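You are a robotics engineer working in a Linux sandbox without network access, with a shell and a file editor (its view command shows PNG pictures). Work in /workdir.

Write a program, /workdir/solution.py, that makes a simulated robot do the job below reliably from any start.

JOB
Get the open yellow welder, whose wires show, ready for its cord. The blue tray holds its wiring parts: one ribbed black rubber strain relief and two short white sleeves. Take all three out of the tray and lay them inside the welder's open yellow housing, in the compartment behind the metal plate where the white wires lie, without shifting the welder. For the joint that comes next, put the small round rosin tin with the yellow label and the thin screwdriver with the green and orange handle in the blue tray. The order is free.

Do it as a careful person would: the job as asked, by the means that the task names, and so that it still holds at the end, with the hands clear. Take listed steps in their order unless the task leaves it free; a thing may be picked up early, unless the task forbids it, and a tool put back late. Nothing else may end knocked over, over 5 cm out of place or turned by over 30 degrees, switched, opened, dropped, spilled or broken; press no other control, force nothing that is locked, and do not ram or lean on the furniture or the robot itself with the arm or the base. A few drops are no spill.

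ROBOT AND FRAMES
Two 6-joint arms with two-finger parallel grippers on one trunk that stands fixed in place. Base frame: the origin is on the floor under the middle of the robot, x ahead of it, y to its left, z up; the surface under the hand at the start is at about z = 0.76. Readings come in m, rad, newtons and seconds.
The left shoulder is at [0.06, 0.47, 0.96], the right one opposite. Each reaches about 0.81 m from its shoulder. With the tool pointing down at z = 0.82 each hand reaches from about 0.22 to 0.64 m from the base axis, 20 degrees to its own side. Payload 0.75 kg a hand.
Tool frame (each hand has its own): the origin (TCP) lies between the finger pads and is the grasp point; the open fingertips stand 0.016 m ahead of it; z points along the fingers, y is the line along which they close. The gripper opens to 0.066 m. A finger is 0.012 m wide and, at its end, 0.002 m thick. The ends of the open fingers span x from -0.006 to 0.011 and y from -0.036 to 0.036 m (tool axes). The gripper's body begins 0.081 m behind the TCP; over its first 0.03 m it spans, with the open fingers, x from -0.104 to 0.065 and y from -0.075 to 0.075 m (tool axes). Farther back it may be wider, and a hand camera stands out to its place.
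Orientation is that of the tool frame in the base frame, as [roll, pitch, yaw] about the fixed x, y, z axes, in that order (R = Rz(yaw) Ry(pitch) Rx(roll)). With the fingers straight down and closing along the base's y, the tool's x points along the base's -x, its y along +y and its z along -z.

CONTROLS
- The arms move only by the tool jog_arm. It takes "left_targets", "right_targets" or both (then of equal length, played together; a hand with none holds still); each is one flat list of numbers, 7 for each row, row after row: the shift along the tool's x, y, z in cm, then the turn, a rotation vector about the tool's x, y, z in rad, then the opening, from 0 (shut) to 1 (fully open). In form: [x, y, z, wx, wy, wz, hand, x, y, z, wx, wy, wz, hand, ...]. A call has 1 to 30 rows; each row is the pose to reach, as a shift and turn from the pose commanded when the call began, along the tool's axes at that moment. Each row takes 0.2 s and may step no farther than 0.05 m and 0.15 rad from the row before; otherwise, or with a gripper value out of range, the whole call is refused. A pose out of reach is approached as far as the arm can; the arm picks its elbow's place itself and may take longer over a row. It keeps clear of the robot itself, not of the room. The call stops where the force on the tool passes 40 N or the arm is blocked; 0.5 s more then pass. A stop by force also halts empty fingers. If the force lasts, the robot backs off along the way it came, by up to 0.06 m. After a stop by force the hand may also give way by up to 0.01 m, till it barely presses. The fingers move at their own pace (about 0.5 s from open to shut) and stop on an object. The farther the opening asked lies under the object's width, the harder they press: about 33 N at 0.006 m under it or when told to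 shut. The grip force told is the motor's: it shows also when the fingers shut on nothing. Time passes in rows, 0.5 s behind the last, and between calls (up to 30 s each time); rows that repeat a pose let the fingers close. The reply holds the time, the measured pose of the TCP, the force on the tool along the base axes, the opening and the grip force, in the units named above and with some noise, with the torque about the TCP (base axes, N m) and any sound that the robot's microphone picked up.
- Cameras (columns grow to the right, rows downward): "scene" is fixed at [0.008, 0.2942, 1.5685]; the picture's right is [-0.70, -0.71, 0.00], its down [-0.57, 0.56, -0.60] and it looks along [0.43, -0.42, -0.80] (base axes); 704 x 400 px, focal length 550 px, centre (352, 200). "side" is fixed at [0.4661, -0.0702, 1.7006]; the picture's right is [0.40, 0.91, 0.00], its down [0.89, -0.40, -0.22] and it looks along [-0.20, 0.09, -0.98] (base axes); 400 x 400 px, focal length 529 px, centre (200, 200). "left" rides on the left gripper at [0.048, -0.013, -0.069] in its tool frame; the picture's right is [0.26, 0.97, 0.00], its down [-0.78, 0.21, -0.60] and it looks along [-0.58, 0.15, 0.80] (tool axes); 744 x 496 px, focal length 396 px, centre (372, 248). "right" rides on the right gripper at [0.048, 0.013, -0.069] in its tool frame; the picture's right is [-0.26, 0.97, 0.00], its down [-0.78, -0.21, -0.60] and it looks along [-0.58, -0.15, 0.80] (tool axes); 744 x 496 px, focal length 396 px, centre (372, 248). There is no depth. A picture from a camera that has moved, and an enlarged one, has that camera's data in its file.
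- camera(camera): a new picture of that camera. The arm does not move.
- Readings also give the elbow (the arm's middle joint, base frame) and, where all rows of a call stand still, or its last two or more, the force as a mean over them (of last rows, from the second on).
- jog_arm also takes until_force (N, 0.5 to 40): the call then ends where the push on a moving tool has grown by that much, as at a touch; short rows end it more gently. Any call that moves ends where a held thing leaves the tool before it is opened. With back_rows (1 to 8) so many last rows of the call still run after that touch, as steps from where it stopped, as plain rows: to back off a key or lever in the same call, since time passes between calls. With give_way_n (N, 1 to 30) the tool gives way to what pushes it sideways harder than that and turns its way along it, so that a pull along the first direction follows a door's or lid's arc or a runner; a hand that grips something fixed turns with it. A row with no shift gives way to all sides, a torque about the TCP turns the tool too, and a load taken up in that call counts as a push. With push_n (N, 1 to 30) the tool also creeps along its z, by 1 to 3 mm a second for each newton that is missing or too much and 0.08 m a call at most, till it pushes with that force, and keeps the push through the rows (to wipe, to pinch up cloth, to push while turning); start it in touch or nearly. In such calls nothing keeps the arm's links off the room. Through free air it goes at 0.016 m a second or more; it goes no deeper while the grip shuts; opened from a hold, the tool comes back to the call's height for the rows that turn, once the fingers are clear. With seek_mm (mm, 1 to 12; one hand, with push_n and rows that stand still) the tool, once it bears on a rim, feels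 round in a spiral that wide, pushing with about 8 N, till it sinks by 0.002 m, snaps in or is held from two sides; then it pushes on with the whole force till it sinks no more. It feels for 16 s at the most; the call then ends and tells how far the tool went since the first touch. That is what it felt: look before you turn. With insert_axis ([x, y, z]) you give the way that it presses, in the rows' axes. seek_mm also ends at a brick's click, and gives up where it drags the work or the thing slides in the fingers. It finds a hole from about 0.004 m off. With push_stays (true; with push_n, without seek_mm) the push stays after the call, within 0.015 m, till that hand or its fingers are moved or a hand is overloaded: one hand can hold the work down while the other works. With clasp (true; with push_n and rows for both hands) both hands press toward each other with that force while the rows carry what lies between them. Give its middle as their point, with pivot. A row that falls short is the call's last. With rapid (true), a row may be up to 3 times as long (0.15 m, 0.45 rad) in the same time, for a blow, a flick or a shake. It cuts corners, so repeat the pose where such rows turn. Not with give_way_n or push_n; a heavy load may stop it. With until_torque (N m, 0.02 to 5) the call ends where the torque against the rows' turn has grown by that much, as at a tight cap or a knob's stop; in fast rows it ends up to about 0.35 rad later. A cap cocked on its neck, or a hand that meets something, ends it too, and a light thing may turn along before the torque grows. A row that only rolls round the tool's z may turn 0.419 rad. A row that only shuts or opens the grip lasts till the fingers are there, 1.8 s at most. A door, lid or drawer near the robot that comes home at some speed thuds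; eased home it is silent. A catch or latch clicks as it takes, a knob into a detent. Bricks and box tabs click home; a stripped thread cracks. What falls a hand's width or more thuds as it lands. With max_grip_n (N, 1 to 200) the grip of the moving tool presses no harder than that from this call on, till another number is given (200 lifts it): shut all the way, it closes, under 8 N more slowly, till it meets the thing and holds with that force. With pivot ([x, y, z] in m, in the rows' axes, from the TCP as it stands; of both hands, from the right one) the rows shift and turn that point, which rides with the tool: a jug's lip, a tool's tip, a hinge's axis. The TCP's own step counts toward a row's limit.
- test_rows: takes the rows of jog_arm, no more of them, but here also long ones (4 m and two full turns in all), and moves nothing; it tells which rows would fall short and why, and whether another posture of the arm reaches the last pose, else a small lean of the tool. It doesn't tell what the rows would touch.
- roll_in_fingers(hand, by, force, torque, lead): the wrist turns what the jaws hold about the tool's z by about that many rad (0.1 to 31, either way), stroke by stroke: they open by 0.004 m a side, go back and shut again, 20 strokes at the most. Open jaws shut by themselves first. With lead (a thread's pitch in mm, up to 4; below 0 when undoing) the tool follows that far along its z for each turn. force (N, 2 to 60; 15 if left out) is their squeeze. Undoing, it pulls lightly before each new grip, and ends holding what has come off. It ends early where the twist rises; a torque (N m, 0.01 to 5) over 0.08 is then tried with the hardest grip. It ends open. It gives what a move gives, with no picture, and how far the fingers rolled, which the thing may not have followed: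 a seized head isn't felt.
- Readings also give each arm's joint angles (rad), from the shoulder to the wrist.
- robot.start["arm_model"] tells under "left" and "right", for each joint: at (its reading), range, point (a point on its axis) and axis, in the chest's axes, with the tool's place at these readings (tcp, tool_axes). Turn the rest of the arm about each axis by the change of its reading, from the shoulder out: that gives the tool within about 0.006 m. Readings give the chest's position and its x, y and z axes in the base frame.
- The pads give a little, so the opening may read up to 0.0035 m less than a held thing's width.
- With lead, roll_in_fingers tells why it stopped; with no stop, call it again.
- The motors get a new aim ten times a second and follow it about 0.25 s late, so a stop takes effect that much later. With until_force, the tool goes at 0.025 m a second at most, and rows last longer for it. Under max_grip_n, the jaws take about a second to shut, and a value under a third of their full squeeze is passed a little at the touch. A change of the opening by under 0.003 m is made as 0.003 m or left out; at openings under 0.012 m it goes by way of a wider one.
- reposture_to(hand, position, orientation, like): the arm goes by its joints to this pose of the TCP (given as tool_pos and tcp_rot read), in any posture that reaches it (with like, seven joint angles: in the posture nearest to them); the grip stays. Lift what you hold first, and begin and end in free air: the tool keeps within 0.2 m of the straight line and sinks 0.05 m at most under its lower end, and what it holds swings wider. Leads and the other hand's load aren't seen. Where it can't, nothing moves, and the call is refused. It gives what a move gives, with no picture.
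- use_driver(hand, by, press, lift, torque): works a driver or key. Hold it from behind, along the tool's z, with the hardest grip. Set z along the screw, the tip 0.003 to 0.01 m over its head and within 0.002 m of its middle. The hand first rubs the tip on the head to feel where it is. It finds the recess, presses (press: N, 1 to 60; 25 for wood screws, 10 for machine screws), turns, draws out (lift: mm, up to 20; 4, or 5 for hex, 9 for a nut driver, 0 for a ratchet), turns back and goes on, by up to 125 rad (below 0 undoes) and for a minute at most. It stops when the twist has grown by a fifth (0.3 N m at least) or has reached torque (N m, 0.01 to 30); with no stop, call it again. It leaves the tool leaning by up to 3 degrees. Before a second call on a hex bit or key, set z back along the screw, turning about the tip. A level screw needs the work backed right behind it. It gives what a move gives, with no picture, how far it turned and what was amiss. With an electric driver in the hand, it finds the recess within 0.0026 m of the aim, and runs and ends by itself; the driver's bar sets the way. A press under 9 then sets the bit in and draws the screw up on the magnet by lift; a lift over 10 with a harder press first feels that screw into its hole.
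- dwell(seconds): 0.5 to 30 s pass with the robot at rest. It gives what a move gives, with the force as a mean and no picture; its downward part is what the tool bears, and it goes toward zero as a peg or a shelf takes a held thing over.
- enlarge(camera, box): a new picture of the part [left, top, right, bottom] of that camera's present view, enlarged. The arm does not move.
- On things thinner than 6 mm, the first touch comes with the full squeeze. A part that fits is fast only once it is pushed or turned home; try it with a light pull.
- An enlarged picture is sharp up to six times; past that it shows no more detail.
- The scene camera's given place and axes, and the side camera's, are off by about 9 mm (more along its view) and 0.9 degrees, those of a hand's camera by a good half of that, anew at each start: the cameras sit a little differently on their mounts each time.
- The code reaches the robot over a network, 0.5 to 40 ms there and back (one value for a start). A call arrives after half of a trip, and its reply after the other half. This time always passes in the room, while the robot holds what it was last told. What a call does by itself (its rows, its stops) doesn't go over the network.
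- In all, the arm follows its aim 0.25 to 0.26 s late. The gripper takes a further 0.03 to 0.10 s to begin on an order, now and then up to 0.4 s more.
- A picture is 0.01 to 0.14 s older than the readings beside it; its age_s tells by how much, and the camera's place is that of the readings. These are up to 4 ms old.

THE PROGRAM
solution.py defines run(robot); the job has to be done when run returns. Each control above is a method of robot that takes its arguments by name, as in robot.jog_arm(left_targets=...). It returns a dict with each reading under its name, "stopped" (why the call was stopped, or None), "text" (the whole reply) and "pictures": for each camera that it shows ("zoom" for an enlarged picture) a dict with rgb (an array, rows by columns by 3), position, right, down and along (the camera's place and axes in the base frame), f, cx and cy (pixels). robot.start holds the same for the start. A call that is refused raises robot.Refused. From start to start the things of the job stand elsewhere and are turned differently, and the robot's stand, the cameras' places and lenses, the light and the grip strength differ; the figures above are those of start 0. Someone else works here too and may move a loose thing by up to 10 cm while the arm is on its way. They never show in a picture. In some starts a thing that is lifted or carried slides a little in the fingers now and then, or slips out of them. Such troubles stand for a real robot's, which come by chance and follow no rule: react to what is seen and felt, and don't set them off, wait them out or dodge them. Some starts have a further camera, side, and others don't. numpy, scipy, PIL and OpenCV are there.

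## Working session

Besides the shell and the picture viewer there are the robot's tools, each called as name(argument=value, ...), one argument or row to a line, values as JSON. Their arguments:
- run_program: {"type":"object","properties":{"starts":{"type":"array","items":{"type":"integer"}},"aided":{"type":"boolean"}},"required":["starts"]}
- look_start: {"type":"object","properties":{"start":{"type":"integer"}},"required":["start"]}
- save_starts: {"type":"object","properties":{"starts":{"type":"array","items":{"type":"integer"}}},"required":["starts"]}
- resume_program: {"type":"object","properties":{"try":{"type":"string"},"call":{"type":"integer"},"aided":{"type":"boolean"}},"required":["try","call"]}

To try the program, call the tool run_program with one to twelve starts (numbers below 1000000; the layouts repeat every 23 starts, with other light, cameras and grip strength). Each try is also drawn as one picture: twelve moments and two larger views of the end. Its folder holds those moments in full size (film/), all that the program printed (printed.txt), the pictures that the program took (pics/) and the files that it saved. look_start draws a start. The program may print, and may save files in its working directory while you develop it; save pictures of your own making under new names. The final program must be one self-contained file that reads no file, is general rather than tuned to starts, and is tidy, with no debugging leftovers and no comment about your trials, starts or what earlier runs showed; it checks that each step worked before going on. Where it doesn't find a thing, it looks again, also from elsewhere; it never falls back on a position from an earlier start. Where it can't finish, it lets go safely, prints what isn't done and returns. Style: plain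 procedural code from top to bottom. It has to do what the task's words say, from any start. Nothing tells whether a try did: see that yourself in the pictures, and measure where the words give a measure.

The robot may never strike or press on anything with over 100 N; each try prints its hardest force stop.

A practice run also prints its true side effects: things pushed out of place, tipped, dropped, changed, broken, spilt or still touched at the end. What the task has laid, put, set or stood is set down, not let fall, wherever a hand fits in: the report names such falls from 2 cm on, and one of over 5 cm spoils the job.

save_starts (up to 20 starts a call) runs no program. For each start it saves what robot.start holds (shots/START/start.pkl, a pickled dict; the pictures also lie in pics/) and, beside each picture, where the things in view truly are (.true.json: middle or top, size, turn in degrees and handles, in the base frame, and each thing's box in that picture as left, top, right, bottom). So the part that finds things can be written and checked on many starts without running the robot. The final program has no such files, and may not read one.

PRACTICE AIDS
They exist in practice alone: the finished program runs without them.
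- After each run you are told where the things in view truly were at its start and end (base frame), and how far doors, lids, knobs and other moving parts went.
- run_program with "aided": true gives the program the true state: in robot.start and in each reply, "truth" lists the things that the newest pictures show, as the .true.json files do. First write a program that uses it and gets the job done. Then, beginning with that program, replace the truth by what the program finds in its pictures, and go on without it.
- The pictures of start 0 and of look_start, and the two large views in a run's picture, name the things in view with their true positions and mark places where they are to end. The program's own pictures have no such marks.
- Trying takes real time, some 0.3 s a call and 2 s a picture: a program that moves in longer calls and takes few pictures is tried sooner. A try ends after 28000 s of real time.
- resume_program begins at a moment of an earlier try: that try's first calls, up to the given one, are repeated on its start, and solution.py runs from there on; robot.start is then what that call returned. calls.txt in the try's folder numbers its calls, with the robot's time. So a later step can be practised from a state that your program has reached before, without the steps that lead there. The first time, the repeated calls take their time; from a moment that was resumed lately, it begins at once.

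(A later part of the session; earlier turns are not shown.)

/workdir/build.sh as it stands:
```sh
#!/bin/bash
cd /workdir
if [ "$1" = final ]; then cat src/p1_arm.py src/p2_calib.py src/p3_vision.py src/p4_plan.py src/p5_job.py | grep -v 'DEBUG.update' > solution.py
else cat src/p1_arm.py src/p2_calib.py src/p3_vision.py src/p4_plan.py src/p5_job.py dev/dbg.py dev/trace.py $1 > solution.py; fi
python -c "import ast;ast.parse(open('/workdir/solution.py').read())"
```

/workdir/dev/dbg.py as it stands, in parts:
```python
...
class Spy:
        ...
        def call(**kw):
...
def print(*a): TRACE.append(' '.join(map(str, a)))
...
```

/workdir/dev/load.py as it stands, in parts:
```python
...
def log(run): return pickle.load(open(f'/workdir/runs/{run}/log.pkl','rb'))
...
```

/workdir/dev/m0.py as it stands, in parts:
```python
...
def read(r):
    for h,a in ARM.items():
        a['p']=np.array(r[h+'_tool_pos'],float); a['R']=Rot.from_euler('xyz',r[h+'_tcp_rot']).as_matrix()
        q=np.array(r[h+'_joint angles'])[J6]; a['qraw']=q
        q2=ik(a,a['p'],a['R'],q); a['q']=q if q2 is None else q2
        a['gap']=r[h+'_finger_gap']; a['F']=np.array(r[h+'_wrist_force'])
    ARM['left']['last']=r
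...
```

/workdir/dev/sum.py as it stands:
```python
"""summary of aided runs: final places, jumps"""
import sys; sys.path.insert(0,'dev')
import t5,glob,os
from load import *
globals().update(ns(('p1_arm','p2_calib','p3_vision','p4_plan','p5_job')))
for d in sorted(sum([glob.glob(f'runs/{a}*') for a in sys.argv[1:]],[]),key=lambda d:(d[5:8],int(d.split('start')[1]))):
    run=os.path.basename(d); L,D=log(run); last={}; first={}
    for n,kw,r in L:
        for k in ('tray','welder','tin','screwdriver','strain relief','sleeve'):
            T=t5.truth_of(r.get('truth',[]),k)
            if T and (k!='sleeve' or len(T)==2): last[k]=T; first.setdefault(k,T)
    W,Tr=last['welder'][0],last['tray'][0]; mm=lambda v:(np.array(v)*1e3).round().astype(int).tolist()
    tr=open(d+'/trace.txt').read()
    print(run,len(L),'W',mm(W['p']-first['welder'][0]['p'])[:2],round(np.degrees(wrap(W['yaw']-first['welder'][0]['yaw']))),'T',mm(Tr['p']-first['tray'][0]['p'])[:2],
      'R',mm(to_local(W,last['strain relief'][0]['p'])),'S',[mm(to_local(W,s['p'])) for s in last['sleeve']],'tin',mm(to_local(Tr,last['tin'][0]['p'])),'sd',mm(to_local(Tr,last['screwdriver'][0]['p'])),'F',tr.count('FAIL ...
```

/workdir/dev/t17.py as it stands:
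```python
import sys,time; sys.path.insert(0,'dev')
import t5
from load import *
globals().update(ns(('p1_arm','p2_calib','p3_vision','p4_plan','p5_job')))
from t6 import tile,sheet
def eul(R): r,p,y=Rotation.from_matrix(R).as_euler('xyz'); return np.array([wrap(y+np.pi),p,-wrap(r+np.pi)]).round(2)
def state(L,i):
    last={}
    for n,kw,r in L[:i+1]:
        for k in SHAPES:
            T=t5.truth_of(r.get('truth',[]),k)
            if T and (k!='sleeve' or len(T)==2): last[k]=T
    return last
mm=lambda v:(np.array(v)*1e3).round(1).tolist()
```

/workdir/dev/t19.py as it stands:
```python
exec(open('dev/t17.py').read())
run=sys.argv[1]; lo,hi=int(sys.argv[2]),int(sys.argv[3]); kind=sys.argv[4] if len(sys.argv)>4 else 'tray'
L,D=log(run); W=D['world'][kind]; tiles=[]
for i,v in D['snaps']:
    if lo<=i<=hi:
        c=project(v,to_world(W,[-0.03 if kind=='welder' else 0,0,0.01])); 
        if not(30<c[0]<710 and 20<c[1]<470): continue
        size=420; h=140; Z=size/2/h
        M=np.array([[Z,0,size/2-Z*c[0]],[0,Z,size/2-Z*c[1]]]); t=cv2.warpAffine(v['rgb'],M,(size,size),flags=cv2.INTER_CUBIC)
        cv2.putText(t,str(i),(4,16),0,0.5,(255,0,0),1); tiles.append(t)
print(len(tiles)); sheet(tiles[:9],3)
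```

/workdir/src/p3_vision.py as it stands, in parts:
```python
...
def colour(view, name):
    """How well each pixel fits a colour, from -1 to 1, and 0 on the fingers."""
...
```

View /workdir/view/a.png

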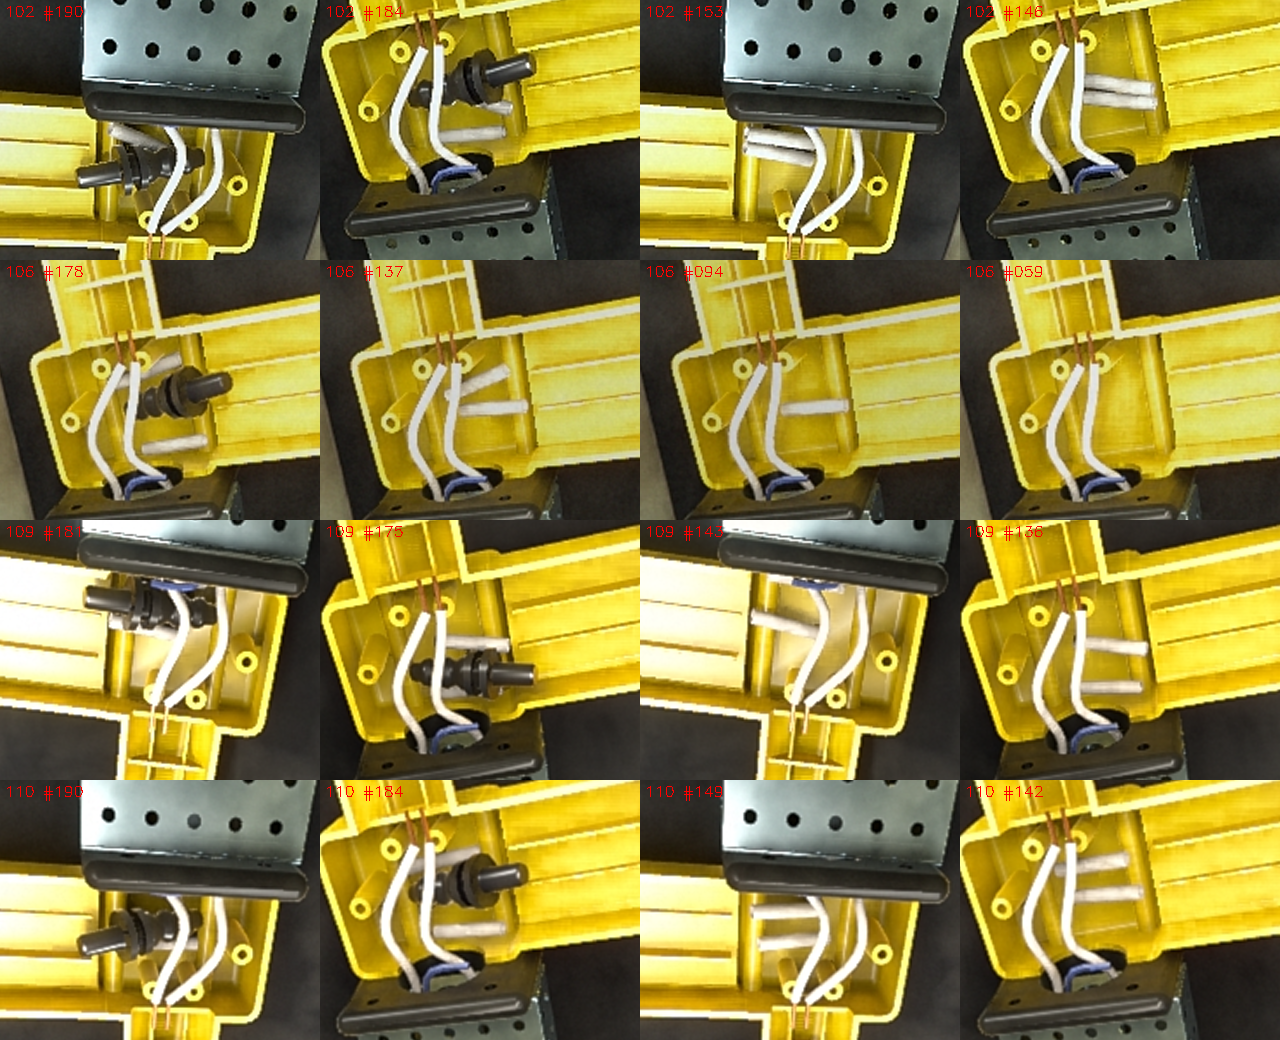

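```bash
cd /workdir && cp solution.py solution_v6_final.py && rm -rf src_v6 && cp -r src src_v6 && ls runs/030_start106/pics/*.png | sed 's/.*\///; s/.png//; s/_left/l/; s/_right/r/' | tr '\n' ' '; python - <<'E'
import cv2,glob,numpy as np
F=[f for f in sorted(glob.glob('/workdir/runs/030_start106/pics/*_right.png')) if int(f.split('/')[-1][:3])>200]
T=[]
for f in F[:20]:
    t=cv2.resize(cv2.imread(f),(318,212),interpolation=cv2.INTER_AREA); cv2.putText(t,f.split('/')[-1][:3],(4,16),0,0.5,(0,0,255),1); T.append(t)
T+=[0*T[0]]*(-len(T)%4)
cv2.imwrite('/workdir/view/a.png',np.vstack([np.hstack(T[i:i+4]) for i in range(0,len(T),4)]))
E
```

```text
000l 000r 000_scene 000_side 007l 010l 012l 015l 017l 020l 022l 025l 029r 032r 034r 037r 039r 042r 044r 047r 052l 054l 057l 059l 065l 094l 096l 099l 101l 108l 137l 140l 142l 144l 152l 178l 180l 182l 185l 187l 189l 191l 194l 199l 227l 229l 232l 234l 237r 240r 243l 245l 247l 250l 253r 255r 259l 262l 264l 266l 270r 273r 276l 278l 282r 284r 287l 289l 292l 294l 297r 299r 301r 304r 309r 340l 342l 344l 346l 348l 351l 353l 355l 358r 360r 364l 366l 
```

View /workdir/view/a.png

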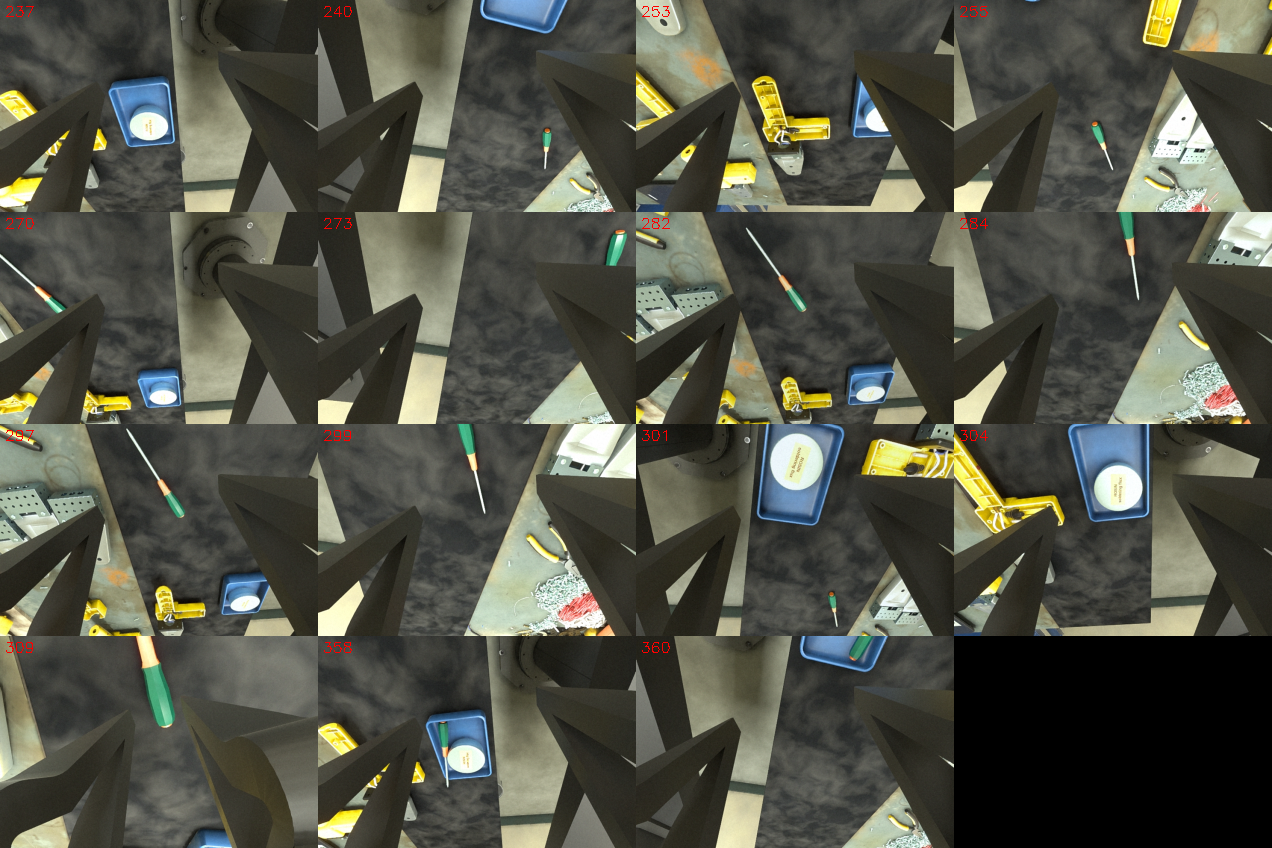

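```bash
cd /workdir && ./build.sh
```

```text
(no output)
```

run_program(
  starts=[106,111,112,113,114,115,116,117],
  aided=true,
)

```text
start 106: the program ran to its end; ended at 474 s after 263 calls; force stops 0; side effects: none; picture: runs/031_start106/film.png
truly, at the start (base frame, m): spare strain relief middle [0.37, -0.02, 0.772], turned -90.0 degrees; open welder middle [0.513, 0.076, 0.786], turned -90.0 degrees; insulating sleeve middle [0.37, 0.01, 0.766], turned 0.0 degrees; insulating sleeve middle [0.37, 0.035, 0.766], turned 0.0 degrees; rosin tin middle [0.39, 0.14, 0.77], turned -90.0 degrees; parts tray middle [0.365, 0.009, 0.772], turned -90.0 degrees; small screwdriver middle [0.522, -0.285, 0.766], turned -65.0 degrees; rosin tin lid middle [0.39, 0.14, 0.779], turned -90.0 degrees; heater plate middle [0.647, -0.209, 0.771], turned -92.0 degrees; heater plate middle [0.716, -0.227, 0.771], turned -91.0 degrees
truly, at the end (base frame, m): spare strain relief middle [0.53, 0.053, 0.778], turned 11.0 degrees; open welder middle [0.513, 0.076, 0.786], turned -90.0 degrees; rosin tin middle [0.364, 0.03, 0.774], turned -78.0 degrees; parts tray middle [0.367, 0.016, 0.772], turned -92.0 degrees; small screwdriver middle [0.402, 0.027, 0.78], turned 88.0 degrees; rosin tin lid middle [0.364, 0.03, 0.783], turned -78.0 degrees; heater plate middle [0.647, -0.209, 0.771], turned -92.0 degrees; short screw middle [0.66, 0.39, 0.762], turned 160.0 degrees
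truly, parts that move: pliers handle turns from 0 (shut) to 28 (open) degrees: 0 at the start, 0 to 0 on the way, 0 at the end
   ## call 60 parts tray moved [0.0, 4.0, 0.0]
   ## call 98 parts tray moved [2.0, 3.0, -2.0]
Done.

start 111: the program ran to its end; ended at 464 s after 256 calls; force stops 0; side effects: none; picture: runs/031_start111/film.png
truly, at the start (base frame, m): spare strain relief middle [0.37, 0.03, 0.772], turned -90.0 degrees; open welder middle [0.472, 0.114, 0.786], turned -90.0 degrees; insulating sleeve middle [0.37, 0.06, 0.766], turned 0.0 degrees; insulating sleeve middle [0.37, 0.085, 0.766], turned 0.0 degrees; rosin tin middle [0.39, 0.19, 0.77], turned -90.0 degrees; parts tray middle [0.365, 0.059, 0.772], turned -90.0 degrees; small screwdriver middle [0.387, -0.158, 0.766], turned 28.0 degrees; rosin tin lid middle [0.39, 0.19, 0.779], turned -90.0 degrees; heater plate middle [0.647, -0.159, 0.771], turned -92.0 degrees; heater plate middle [0.716, -0.176, 0.771], turned -90.0 degrees
truly, at the end (base frame, m): spare strain relief middle [0.489, 0.099, 0.776], turned -5.0 degrees; open welder middle [0.472, 0.114, 0.786], turned -90.0 degrees; insulating sleeve middle [0.49, 0.084, 0.772], turned 164.0 degrees; insulating sleeve middle [0.488, 0.09, 0.771], turned -12.0 degrees; rosin tin middle [0.354, 0.083, 0.774], turned -76.0 degrees; parts tray middle [0.364, 0.063, 0.772], turned -90.0 degrees; small screwdriver middle [0.393, 0.08, 0.781], turned 84.0 degrees; rosin tin lid middle [0.354, 0.083, 0.783], turned -76.0 degrees; short screw middle [0.66, 0.44, 0.762], turned 160.0 degrees; heater plate middle [0.647, -0.159, 0.771], turned -92.0 degrees; long-nose pliers middle [0.714, -0.366, 0.766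], turned -35.0 degrees
truly, parts that move: pliers handle turns from 0 (shut) to 28 (open) degrees: 0 at the start, 0 to 0 on the way, 0 at the end
   ## call 95 parts tray moved [1.0, -2.0, 0.0]
   ## call 100 parts tray moved [-2.0, 6.0, 0.0]
Done.

start 112: the program ran to its end; ended at 505 s after 286 calls; force stops 0; side effects: none; picture: runs/031_start112/film.png
truly, at the start (base frame, m): spare strain relief middle [0.32, 0.03, 0.772], turned -90.0 degrees; open welder middle [0.422, 0.114, 0.786], turned -90.0 degrees; insulating sleeve middle [0.32, 0.06, 0.766], turned 0.0 degrees; insulating sleeve middle [0.32, 0.085, 0.766], turned 0.0 degrees; rosin tin middle [0.34, 0.19, 0.77], turned -90.0 degrees; parts tray middle [0.315, 0.059, 0.772], turned -90.0 degrees; small screwdriver middle [0.44, -0.131, 0.766], turned 132.0 degrees; rosin tin lid middle [0.34, 0.19, 0.779], turned -90.0 degrees; heater plate middle [0.597, -0.159, 0.771], turned -92.0 degrees; heater plate middle [0.666, -0.176, 0.771], turned -90.0 degrees; short screw middle [0.585, 0.16, 0.762], turned 20.0 degrees
truly, at the end (base frame, m): spare strain relief middle [0.437, 0.096, 0.776], turned 3.0 degrees; open welder middle [0.422, 0.114, 0.786], turned -90.0 degrees; insulating sleeve middle [0.44, 0.084, 0.772], turned -3.0 degrees; rosin tin middle [0.308, 0.087, 0.774], turned -174.0 degrees; parts tray middle [0.314, 0.069, 0.772], turned -89.0 degrees; small screwdriver middle [0.345, 0.083, 0.78], turned 78.0 degrees; rosin tin lid middle [0.308, 0.087, 0.783], turned -174.0 degrees; short screw middle [0.61, 0.44, 0.762], turned 160.0 degrees; long-nose pliers middle [0.664, -0.366, 0.766], turned -35.0 degrees; heater plate middle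 [0.597, -0.159, 0.771], turned -92.0 degrees; housing cover middle [0.648, 0.194, 0.808], turned -86.0 degrees; closed welder middle [0.644, 0.268, 0.786], turned -86.0 degrees; pliers handle middle [0.66, -0.33, 0.766], turned to 0.0 degrees (shut 0.0, open 28.0)
truly, parts that move: pliers handle turns from 0 (shut) to 28 (open) degrees: 0 at the start, 0 to 0 on the way, 0 at the end
   ## call 61 parts tray moved [0.0, 5.0, 0.0]
   ## call 97 parts tray moved [-1.0, 5.0, 1.0]
!! call 180 ['stopped in row 7 (left hand): the held thing left the tool; the commanded pose is now the measured one']
[186] pick_up tin sides 1 FAILED
Done.

start 113: the program ran to its end; ended at 478 s after 263 calls; force stops 0; side effects: none; picture: runs/031_start113/film.png
truly, at the start (base frame, m): spare strain relief middle [0.37, -0.02, 0.772], turned -90.0 degrees; open welder middle [0.473, 0.063, 0.786], turned -90.0 degrees; insulating sleeve middle [0.37, 0.01, 0.766], turned 0.0 degrees; insulating sleeve middle [0.37, 0.035, 0.766], turned 0.0 degrees; rosin tin middle [0.39, 0.14, 0.77], turned -90.0 degrees; parts tray middle [0.365, 0.009, 0.772], turned -90.0 degrees; small screwdriver middle [0.462, -0.224, 0.766], turned -125.0 degrees; rosin tin lid middle [0.39, 0.14, 0.779], turned -90.0 degrees; short screw middle [0.635, 0.11, 0.762], turned 20.0 degrees; housing cover middle [0.698, 0.144, 0.808], turned -86.0 degrees
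truly, at the end (base frame, m): spare strain relief middle [0.487, 0.044, 0.777], turned 3.0 degrees; open welder middle [0.473, 0.063, 0.786], turned -90.0 degrees; insulating sleeve middle [0.495, 0.032, 0.771], turned 19.0 degrees; rosin tin middle [0.357, 0.031, 0.774], turned 65.0 degrees; parts tray middle [0.367, 0.014, 0.772], turned -90.0 degrees; small screwdriver middle [0.397, 0.025, 0.78], turned 81.0 degrees; rosin tin lid middle [0.357, 0.031, 0.783], turned 65.0 degrees; short screw middle [0.66, 0.39, 0.762], turned 160.0 degrees; heater plate middle [0.647, -0.209, 0.771], turned -92.0 degrees
truly, parts that move: pliers handle turns from 0 (shut) to 28 (open) degrees: 0 at the start, 0 to 0 on the way, 0 at the end
   ## call 60 parts tray moved [0.0, 5.0, 0.0]
   ## call 246 parts tray moved [2.0, 0.0, 0.0]
Done.

start 114: the program ran to its end; ended at 629 s after 353 calls; force stops 0; side effects: none; picture: runs/031_start114/film.png
truly, at the start (base frame, m): spare strain relief middle [0.37, -0.02, 0.772], turned -90.0 degrees; open welder middle [0.472, 0.064, 0.786], turned -90.0 degrees; insulating sleeve middle [0.37, 0.01, 0.766], turned 0.0 degrees; insulating sleeve middle [0.37, 0.035, 0.766], turned 0.0 degrees; rosin tin middle [0.39, 0.14, 0.77], turned -90.0 degrees; parts tray middle [0.365, 0.009, 0.772], turned -90.0 degrees; small screwdriver middle [0.453, -0.156, 0.766], turned -174.0 degrees; rosin tin lid middle [0.39, 0.14, 0.779], turned -90.0 degrees; short screw middle [0.635, 0.11, 0.762], turned 20.0 degrees; heater plate middle [0.647, -0.209, 0.771], turned -92.0 degrees
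truly, at the end (base frame, m): spare strain relief middle [0.489, 0.036, 0.776], turned 4.0 degrees; open welder middle [0.472, 0.064, 0.786], turned -90.0 degrees; insulating sleeve middle [0.495, 0.047, 0.77], turned -9.0 degrees; insulating sleeve middle [0.492, 0.054, 0.769], turned -2.0 degrees; rosin tin middle [0.359, 0.026, 0.774], turned -78.0 degrees; parts tray middle [0.364, 0.009, 0.772], turned -90.0 degrees; small screwdriver middle [0.396, 0.022, 0.78], turned 83.0 degrees; rosin tin lid middle [0.359, 0.026, 0.783], turned -78.0 degrees; heater plate middle [0.647, -0.209, 0.771], turned -92.0 degrees; short screw middle [0.66, 0.39, 0.762], turned 160.0 degrees
truly, parts that move: pliers handle turns from 0 (shut) to 28 (open) degrees: 0 at the start, 0 to 0 on the way, 0 at the end
[102] pick_up sleeve across 5 FAILED
   ## call 161 parts tray moved [-2.0, 0.0, 0.0]
!! call 203 ['stopped in row 1 (left hand): the held thing left the tool; the commanded pose is now the measured one']
[210] set_down LOST
Done.

start 115: the program ran to its end; ended at 600 s after 309 calls; force stops 0; side effects: none; picture: runs/031_start115/film.png
truly, at the start (base frame, m): spare strain relief middle [0.37, -0.02, 0.772], turned -90.0 degrees; open welder middle [0.472, 0.064, 0.786], turned -90.0 degrees; insulating sleeve middle [0.37, 0.01, 0.766], turned 0.0 degrees; insulating sleeve middle [0.37, 0.035, 0.766], turned 0.0 degrees; rosin tin middle [0.39, 0.14, 0.77], turned -90.0 degrees; parts tray middle [0.365, 0.009, 0.772], turned -90.0 degrees; small screwdriver middle [0.437, -0.19, 0.766], turned -82.0 degrees; rosin tin lid middle [0.39, 0.14, 0.779], turned -90.0 degrees; short screw middle [0.635, 0.11, 0.762], turned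 20.0 degrees; housing cover middle [0.698, 0.144, 0.808], turned -86.0 degrees
truly, at the end (base frame, m): spare strain relief middle [0.49, 0.036, 0.777], turned 11.0 degrees; open welder middle [0.472, 0.064, 0.786], turned -90.0 degrees; insulating sleeve middle [0.49, 0.025, 0.773], turned 19.0 degrees; insulating sleeve middle [0.49, 0.046, 0.77], turned 0.0 degrees; rosin tin middle [0.36, 0.024, 0.774], turned -74.0 degrees; parts tray middle [0.366, 0.008, 0.772], turned -90.0 degrees; small screwdriver middle [0.396, 0.021, 0.78], turned 86.0 degrees; rosin tin lid middle [0.36, 0.024, 0.783], turned -74.0 degrees; heater plate middle [0.647, -0.209, 0.771], turned -92.0 degrees; short screw middle [0.66, 0.39, 0.762], turned 160.0 degrees
truly, parts that move: pliers handle turns from 0 (shut) to 28 (open) degrees: 0 at the start, 0 to 0 on the way, 0 at the end
Done.

start 116: the program ran to its end; ended at 462 s after 255 calls; force stops 0; side effects: none; picture: runs/031_start116/film.png
truly, at the start (base frame, m): spare strain relief middle [0.37, -0.02, 0.772], turned -90.0 degrees; open welder middle [0.539, 0.06, 0.786], turned -89.0 degrees; insulating sleeve middle [0.37, 0.01, 0.766], turned 0.0 degrees; insulating sleeve middle [0.37, 0.035, 0.766], turned 0.0 degrees; rosin tin middle [0.39, 0.14, 0.77], turned -90.0 degrees; parts tray middle [0.365, 0.009, 0.772], turned -90.0 degrees; small screwdriver middle [0.461, -0.286, 0.766], turned -23.0 degrees; rosin tin lid middle [0.39, 0.14, 0.779], turned -90.0 degrees; short screw middle [0.635, 0.11, 0.762], turned 20.0 degrees; heater plate middle [0.647, -0.209, 0.771], turned -92.0 degrees; housing cover middle [0.698, 0.144, 0.808], turned -86.0 degrees
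truly, at the end (base frame, m): spare strain relief middle [0.555, 0.038, 0.776], turned 9.0 degrees; open welder middle [0.539, 0.06, 0.786], turned -89.0 degrees; rosin tin middle [0.362, 0.019, 0.774], turned -76.0 degrees; parts tray middle [0.367, 0.003, 0.772], turned -90.0 degrees; small screwdriver middle [0.398, 0.017, 0.78], turned 82.0 degrees; rosin tin lid middle [0.362, 0.019, 0.783], turned -76.0 degrees; heater plate middle [0.647, -0.209, 0.771], turned -92.0 degrees; short screw middle [0.66, 0.39, 0.762], turned 160.0 degrees
truly, parts that move: pliers handle turns from 0 (shut) to 28 (open) degrees: 0 at the start, 0 to 0 on the way, 0 at the end; parts scale tare button slides from 0 (shut) to 2 (open) mm: -0 at the start, -0 to -0 on the way, -0 at the end
   ## call 58 parts tray moved [1.0, -6.0, 0.0]
Done.

start 117: the program ran to its end; ended at 456 s after 255 calls; force stops 0; side effects: none; picture: runs/031_start117/film.png
truly, at the start (base frame, m): spare strain relief middle [0.32, 0.03, 0.772], turned -90.0 degrees; open welder middle [0.423, 0.113, 0.786], turned -90.0 degrees; insulating sleeve middle [0.32, 0.06, 0.766], turned 0.0 degrees; insulating sleeve middle [0.32, 0.085, 0.766], turned 0.0 degrees; rosin tin middle [0.34, 0.19, 0.77], turned -90.0 degrees; parts tray middle [0.315, 0.059, 0.772], turned -90.0 degrees; small screwdriver middle [0.448, -0.192, 0.766], turned 28.0 degrees; rosin tin lid middle [0.34, 0.19, 0.779], turned -90.0 degrees; heater plate middle [0.597, -0.159, 0.771], turned -92.0 degrees; short screw middle [0.585, 0.16, 0.762], turned 20.0 degrees; heater plate middle [0.666, -0.177, 0.771], turned -91.0 degrees; housing cover middle [0.648, 0.194, 0.808], turned -86.0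 degrees
truly, at the end (base frame, m): spare strain relief middle [0.439, 0.092, 0.777], turned 22.0 degrees; open welder middle [0.423, 0.113, 0.786], turned -90.0 degrees; insulating sleeve middle [0.443, 0.096, 0.77], turned 160.0 degrees; rosin tin middle [0.31, 0.091, 0.774], turned -94.0 degrees; parts tray middle [0.315, 0.071, 0.772], turned -90.0 degrees; small screwdriver middle [0.346, 0.086, 0.78], turned 79.0 degrees; rosin tin lid middle [0.31, 0.091, 0.783], turned -94.0 degrees; short screw middle [0.61, 0.44, 0.762], turned 160.0 degrees; long-nose pliers middle [0.664, -0.367, 0.766], turned -35.0 degrees; heater plate middle [0.597, -0.159, 0.771], turned -92.0 degrees; housing cover middle [0.648, 0.194, 0.808], turned -86.0 degrees; closed welder middle [0.644, 0.268, 0.786], turned -86.0 degrees; pliers handle middle [0.66, -0.33, 0.766], turned to 0.0 degrees (shut 0.0, open 28.0)
truly, parts that move: pliers handle turns from 0 (shut) to 28 (open) degrees: 0 at the start, 0 to 0 on the way, 0 at the end
   ## call 59 parts tray moved [0.0, 7.0, 0.0]
   ## call 96 parts tray moved [0.0, 6.0, 0.0]
Done.
```

```bash
cd /workdir && python dev/sum.py 031 && python dev/story.py 031_start112 165 230 | cut -c1-150; echo; python dev/story.py 031_start114 88 280 | cut -c1-150; echo;  grep -h "track.*screwd" runs/031_start115/trace.txt runs/031_start106/trace.txt | sed 's/, /,/g'
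```

```text
031_start106 264 W [0, 0] 0 T [2, 7] R [-10, 4, 18] S [[-10, -4, 12], [-9, 10, 10]] tin [-14, -3, 4] sd [-12, 35, 20] F 0 L 0 Done.
031_start111 257 W [0, 0] 0 T [-1, 4] R [-10, 12, 16] S [[-9, -3, 12], [-11, 3, 11]] tin [-20, -10, 4] sd [-17, 29, 21] F 0 L 0 Done.
031_start112 287 W [0, 0] 0 T [-1, 10] R [-12, 9, 16] S [[-2, 17, 6], [-9, -3, 12]] tin [-18, -6, 4] sd [-13, 31, 20] F 1 L 0 Done.
031_start113 264 W [0, 0] 0 T [2, 5] R [-13, 8, 17] S [[-5, -4, 11], [-11, 18, 9]] tin [-17, -10, 4] sd [-11, 30, 20] F 0 L 0 Done.
031_start114 354 W [0, 0] 0 T [-1, 0] R [-10, -1, 16] S [[-4, 10, 10], [-7, 17, 9]] tin [-17, -5, 4] sd [-13, 32, 20] F 1 L 1 Done.
031_start115 310 W [0, 0] 0 T [1, -1] R [-9, -1, 17] S [[-9, -12, 13], [-9, 9, 10]] tin [-16, -6, 4] sd [-13, 30, 20] F 0 L 0 Done.
031_start116 256 W [0, 0] 0 T [2, -6] R [-11, 5, 16] S [[-11, -4, 12], [-6, 14, 9]] tin [-16, -5, 4] sd [-14, 31, 20] F 0 L 0 Done.
031_start117 256 W [0, 0] 0 T [0, 12] R [-11, 6, 17] S [[-7, 10, 10], [-8, 18, 9]] tin [-20, -5, 4] sd [-15, 31, 20] F 0 L 0 Done.
!! call 180 ['stopped in row 7 (left hand): the held thing left the tool; the commanded pose is now the measured one']
[186] pick_up tin sides 1 FAILED
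[190] track True tin m0.84 e[-1.2,0.0,0.0] 0 tin:t[-136,32,0]-81
[209] pick_up tin sides 1 centre [0.2,-0.0,6.0] gap 0.0632 grip 19.8
[209] plan_tray cost 3.2 at [20.0,6.0,6.3]
[223] set_down [19.7,6.0,3.8]
[227] track True tin m0.90 e[-0.8,0.4,-0.2] -0 tin:t[-18,-6,4]-85

[102] pick_up sleeve across 5 FAILED
[110] tray sleeve m0.82 e[11.7,-4.5,0.3] -1 | strain m0.64 e[11.2,-5.7,0.3] 179
[110] housing none 
      TRUE sle:t[0,5,6]-89 sle:w[-10,9,10]8 str:t[28,9,11]-7
[126] pick_up sleeve ends 10 centre [1.9,0.0,-3.5] gap 0.0241 grip 23.2
[126] plan_tray cost 0.4 at [0.0,-0.0,8.1]
[139] set_down [-134.9,-28.9,6.3]
[147] tray sleeve m0.84 e[11.1,-4.3,0.3] -1 | strain m0.66 e[10.8,-6.2,0.3] 178
[147] housing none 
      TRUE sle:t[3,1,6]-45 sle:w[-10,9,10]8 str:t[28,9,11]-6
## call 161 parts tray moved [-2.0,0.0,0.0]
[163] pick_up sleeve across 8 centre [-2.5,0.0,0.2] gap 0.0031 grip 31.5
[163] plan_compartment cost 7.6 at [-12.0,4.0,24.0]
[179] set_down [-12.3,2.5,11.9]
[187] tray strain m0.65 e[10.5,-5.7,0.3] 179
[187] housing none 
      TRUE sle:w[-11,2,12]7 sle:w[-10,9,10]8 str:t[29,10,11]-7
[201] pick_up strain relief across 10 centre [-14.7,-0.0,7.5] gap 0.007 grip 27.4
[201] plan_compartment cost 6.0 at [-9.0,2.0,23.2]
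!! call 203 ['stopped in row 1 (left hand): the held thing left the tool; the commanded pose is now the measured one']
[210] set_down LOST
[218] tray strain m0.57 e[9.5,-6.5,0.3] 0
[218] housing none 
      TRUE sle:w[-11,2,12]7 sle:w[-10,9,10]8 str:t[12,-3,11]-44
[232] pick_up strain relief across 11 centre [-12.4,-0.0,9.8] gap 0.0069 grip 25.2
[232] plan_compartment cost 5.1 at [-9.0,2.0,21.7]
[245] set_down [-9.7,2.9,16.9]
[253] housing strain m0.58 e[12.8,-2.5,1.0] -169 IN 
      TRUE sle:w[-4,10,10]-9 sle:w[-7,17,9]-2 str:w[-10,-1,16]4
[257] track True tin m0.90 e[11.0,-4.8,0.0] -0 tin:t[-131,26,0]0
[277] pick_up tin sides 1 centre [0.3,0.0,5.3] gap 0.0642 grip 22.3
[277] plan_tray cost 3.1 at [18.0,6.0,4.9]

[38] track True screwd m0.70 e[2.2,-1.5,1.0] -1
[241] track True screwd m0.75 e[2.2,-1.2,1.0] 0
[282] track True screwd m0.56 e[3.0,-3.1,-0.2] -0
[38] track True screwd m0.64 e[2.5,-5.5,1.0] -1
[210] track True screwd m0.78 e[2.3,-5.5,1.0] -1
[254] track True screwd m0.54 e[2.6,-5.0,-1.8] -0
```

```bash
cd /workdir && awk -F'[][]' '$2>=84 && $2<=103' runs/031_start114/trace.txt | sed 's/, /,/g' | cut -c1-150; echo; awk -F'[][]' '$2>=160 && $2<=241' runs/031_start115/trace.txt | sed 's/, /,/g' | cut -c1-130; python dev/t19.py 031_start114 139 190 welder
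```

```text
[84] track True tray m0.94 e[10.8,-5.0,0.0] 0
[84] track True welder m0.62 e[11.5,-5.0,0.0] 0
[84] parts_in_tray sleeve m0.82 e[11.3,-4.4,0.3] 1 | strain m0.66 e[11.8,-6.0,0.3] -179
[84] parts_in_housing none
[88] hover True [-0.6,-0.8,6.7] R[-0.23,0.5,-0.0] dR[-0.3,0.3,0.1] gap 0.0172
[89]   hover fit sleeve m0.83 e[9.9,-3.9,0.3] 1 moved [-1.4,0.5,0.0] seen 1.0
[95] lower [0.2,-1.2,0.2] gap 0.0172
[102] pick_up sleeve across 5 FAILED

[161] track True tin m0.77 e[3.2,-1.8,0.0] -0
[165] track False tin m0.77 e[3.2,-1.8,0.0] -0
[169] track False tin m0.77 e[3.2,-1.8,0.0] -0
[174] track False tin m0.77 e[3.2,-1.8,0.0] -0
[178] track False tin m0.77 e[3.2,-1.8,0.0] -0
[183] track True tin m0.75 e[3.0,1.3,0.0] -0
[188] track False tin m0.75 e[3.0,1.3,0.0] -0
[193] track True tin m0.86 e[2.8,-1.5,0.0] -0
[198] track True tin m0.57 e[3.8,-2.0,0.0] -0
[202] track True tray m0.99 e[2.3,-2.0,0.0] 0
[205] hover True [0.5,-0.4,5.1] R[0.0,0.15,-0.0] dR[-0.2,0.4,0.1] gap 0.0659
[206]   hover fit tin m0.66 e[3.5,-1.8,0.0] -0 moved [-0.3,0.3,0.0] seen 1.0
[211] lower [0.2,-0.8,-0.7] gap 0.0659
[216] pick_up tin sides 1 centre [1.5,-0.0,6.1] gap 0.0633 grip 23.2
[216] plan_tray cost 3.1 at [18.0,6.0,4.9]
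[219] hover True [0.1,-0.3,5.0] R[0.3,0.13,-0.0] dR[0.0,0.2,0.2] gap 0.0633
[224] lower [0.6,-0.4,-0.6] gap 0.0633
[228] set_down [17.7,5.6,3.8]
[232] track True tin m0.58 e[3.1,-1.1,-0.2] 0
[236] track True tray m0.78 e[2.5,-2.0,0.0] 0
[241] track True screwd m0.75 e[2.2,-1.2,1.0] 0
8
```

View /workdir/view/a.png

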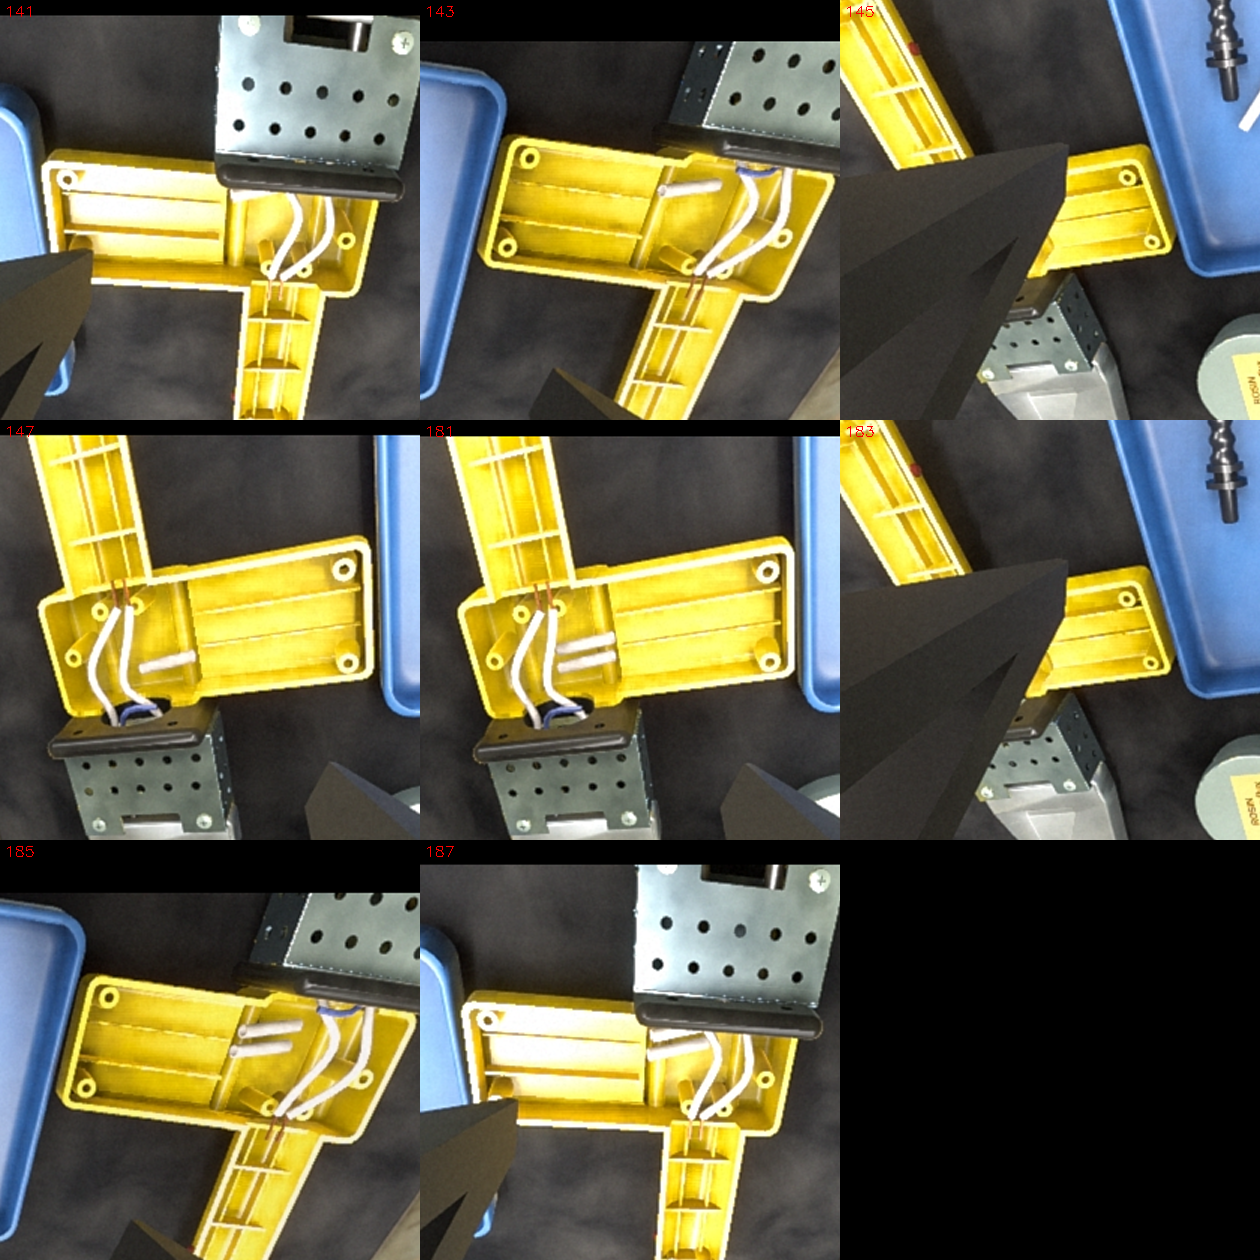

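```bash
cd /workdir && cat dev/load.py | head -40; cat dev/t20.py; python - <<'E'
import re,glob
from collections import defaultdict
G=defaultdict(list)
for f in sorted(glob.glob('/workdir/runs/0[23]*/trace.txt')):
    if f.split('/')[-2][:3] not in ('025','026','029','031'): continue
    for l in open(f):
        m=re.match(r'\[(\d+)\] track (\w+) (\w+) m([\d.]+)',l)
        if m: G[m.group(3)].append((float(m.group(4)) if m.group(2)=='True' else 0,f.split('/')[-2][:3]+':'+f.split('start')[1].split('/')[0],int(m.group(1))))
for k,v in G.items(): print(k,len(v),sorted(v)[:16])
E
```

```text
import pickle, sys, numpy as np
np.set_printoptions(precision=4, suppress=True, linewidth=220)
def ns(parts=('p1_arm','p2_calib')):
    g={'DEBUG':{}}
    for p in parts: exec(compile(open(f'/workdir/src/{p}.py').read(),p,'exec'),g)
    return g
def log(run): return pickle.load(open(f'/workdir/runs/{run}/log.pkl','rb'))
def replay(g,L):
    """yield (i, hand, list of joint commands, motors after, reply)"""
    arms={h:g['make_arm'](L[0][2],h) for h in ('left','right')}
    from scipy.spatial.transform import Rotation
    out=[]
    for i,(n,kw,r) in enumerate(L):
        if n=='reposture_to':
            a=arms[kw['hand']]; a['command']=np.array(kw['like'])[g['JOINTS']]; g['take_readings'](a,r)
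        if n=='jog_arm':
            for h,a in arms.items():
                if h+'_targets' not in kw: continue
                p0,R0,_=g['forward'](a,a['command']); q=a['command']; Q=[]; m0=a['motors'].copy(); c0=a['command'].copy()
                for row in np.array(kw[h+'_targets']).reshape(-1,7):
                    R1=R0@g['rot'](row[3:6]); q2=g['inverse'](a,p0+R0@(row[:3]/100-g['TIP'])+R1@g['TIP'],R1,q); q=q if q2 is None else q2; Q.append(q)
                g['take_readings'](a,r); a['command']=a['motors'].copy() if r['stopped'] else q
                out.append(dict(i=i,hand=h,Q=np.array(Q),c0=c0,m0=m0,m=a['motors'].copy(),r=r))
    return out

def table(run,lo,hi):
    g=ns(); L,D=log(run)
    for e in replay(g,L):
        if lo<=e['i']<=hi:
            h=e['hand']; print(e['i'],h[0],len(e['Q']),'dcmd',((e['Q'][-1]-e['c0'])*1e3).round().astype(int),'dmot',((e['m']-e['m0'])*1e3).round().astype(int),'lag',((e['Q'][-1]-e['m'])*1e3).round().astype(int), 'F',e['r'][h+'_wrist_force'], round(e['m'][2],2), e['r'][h+'_finger_gap'])
"""offline part detection over logged inspections: compares with truth"""
exec(open('dev/t17.py').read())
import glob,os,re
from multiprocessing import Pool
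def one(d):
    run=os.path.basename(d); L,D=log(run); out=[]; tr=open(d+'/trace.txt').read()
    calls=[int(x) for x in re.findall(r'\[(\d+)\] parts_in_tray',tr)]
    arms={a['hand']:a for a in D['arms']}
    for c in calls:
        views=[dict(v,arm=arms[v['arm']['hand']]) for i,v in D['snaps'] if i<=c][-4:]
        T=state(L,c); off=D['world']['welder']['p']-state(L,len(L))['welder'][0]['p']
        W={k:fit(dict(T[k][0],p=T[k][0]['p']+off),views) for k in('tray','welder')}
        s=f"{c}:T{W['tray']['match']:.2f}"
        P=parts_in_tray(views,W); H=parts_in_housing(views,W)
        for k in PARTS:
            for t in T[k]:
                q=t['p']+off; near=[p for p in P+H if p['kind']==k and np.linalg.norm((p['p']-q)[:2])<0.006]
                where='t' if in_tray(W,q) else 'h'
                if near:
                    e=np.linalg.norm((near[0]['p']-q)[:2])
                    s+=f" {k[1]}{where}{near[0]['match']*100:.0f}"+(f"(e{e*1e3:.0f})" if e>0.003 else '')
                else: s+=f" {k[1]}{where}"+('MISS' if where=='t' else '-')
            for p in P+H:
                if p['kind']==k and min(np.linalg.norm((p['p']-t['p']-off)[:2]) for t in T[k])>=0.006: s+=f" FALSE{k[1]}{'t' if in_tray(W,p['p']) else 'h'}{p['match']*100:.0f}{mm(to_local(W['tray' if in_tray(W,p['p']) else 'welder'],p['p']))}"
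        out.append(s)
    return run+' '+' | '.join(out)
if __name__=='__main__':
    ds=sorted(sum([glob.glob(f'runs/{a}*') for a in sys.argv[1:]],[]))
    for r in Pool(2).imap(one,ds): print(r,flush=True)
tray 277 [(0.56, '026:19', 247), (0.58, '026:16', 82), (0.59, '026:10', 249), (0.59, '026:16', 116), (0.6, '025:9', 247), (0.6, '026:15', 251), (0.6, '026:16', 260), (0.61, '026:16', 138), (0.62, '026:16', 212), (0.62, '026:18', 243), (0.63, '026:17', 238), (0.63, '026:19', 198), (0.64, '025:1', 249), (0.64, '025:8', 248), (0.64, '026:11', 273), (0.64, '026:12', 249)]
welder 163 [(0.52, '031:106', 86), (0.53, '031:115', 83), (0.54, '026:11', 141), (0.54, '031:115', 46), (0.55, '031:115', 120), (0.57, '029:26', 101), (0.57, '031:106', 46), (0.58, '029:26', 46), (0.58, '029:26', 73), (0.58, '031:106', 120), (0.59, '025:1', 83), (0.59, '025:1', 119), (0.59, '026:10', 83), (0.59, '026:16', 124), (0.59, '026:16', 146), (0.59, '029:31', 46)]
tin 114 [(0, '031:106', 160), (0, '031:115', 157), (0, '031:115', 165), (0, '031:115', 169), (0, '031:115', 174), (0, '031:115', 178), (0, '031:115', 188), (0, '031:115', 290), (0, '031:115', 298), (0.56, '031:106', 168), (0.57, '031:115', 198), (0.58, '031:115', 232), (0.65, '031:115', 294), (0.66, '031:106', 201), (0.67, '031:106', 262), (0.71, '031:115', 308)]
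screwd 85 [(0.48, '026:16', 256), (0.5, '026:13', 241), (0.51, '026:15', 247), (0.54, '031:106', 254), (0.55, '025:9', 243), (0.55, '029:31', 301), (0.55, '031:112', 277), (0.56, '031:113', 254), (0.56, '031:115', 282), (0.57, '029:26', 318), (0.57, '031:117', 246), (0.59, '026:19', 243), (0.59, '029:29', 403), (0.59, '031:111', 247), (0.61, '025:1', 245), (0.61, '026:10', 245)]
```

```bash
cd /workdir && cat > dev/t27.py <<'E'
"""pictures beside a colour map: RUN:call[:colour] ..."""
exec(open('dev/t17.py').read())
T=[]; cache={}
for a in sys.argv[1:]:
    run,c,name=(a.split(':')+['pale'])[:3]; L,D=cache.get(run) or cache.setdefault(run,log(run)); arms={a['hand']:a for a in D['arms']}
    i,v=[(i,v) for i,v in D['snaps'] if i<=int(c)][-1]; v=dict(v,arm=arms[v['arm']['hand']])
    m=cv2.cvtColor(((colour(v,name)+1)*127.5).astype(np.uint8),cv2.COLOR_GRAY2RGB); t=np.hstack([v['rgb'],m]); t=cv2.resize(t,(744,248),interpolation=cv2.INTER_AREA)
    cv2.putText(t,f'{run[9:]} {i}',(4,16),0,0.5,(255,0,0),1); T.append(t); print(a,v['arm']['cast'])
T+=[0*T[0]]*(len(T)%2)
cv2.imwrite('view/a.png',np.vstack([np.hstack(T[i:i+2]) for i in range(0,len(T),2)])[...,::-1])
E
python dev/t27.py 031_start115:155 031_start115:157 031_start115:288 031_start115:290 031_start106:158 031_start106:160 031_start114:185:white 031_start114:181:white
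```

```text
031_start115:155 [1.0834 1.0485 0.8758]
031_start115:157 [1.0834 1.0485 0.8758]
031_start115:288 [1.0834 1.0485 0.8758]
031_start115:290 [1.0834 1.0485 0.8758]
031_start106:158 [1.0703 1.0475 0.8891]
031_start106:160 [1.0703 1.0475 0.8891]
031_start114:185:white [1.0466 1.0247 0.9328]
031_start114:181:white [1.0466 1.0247 0.9328]
```

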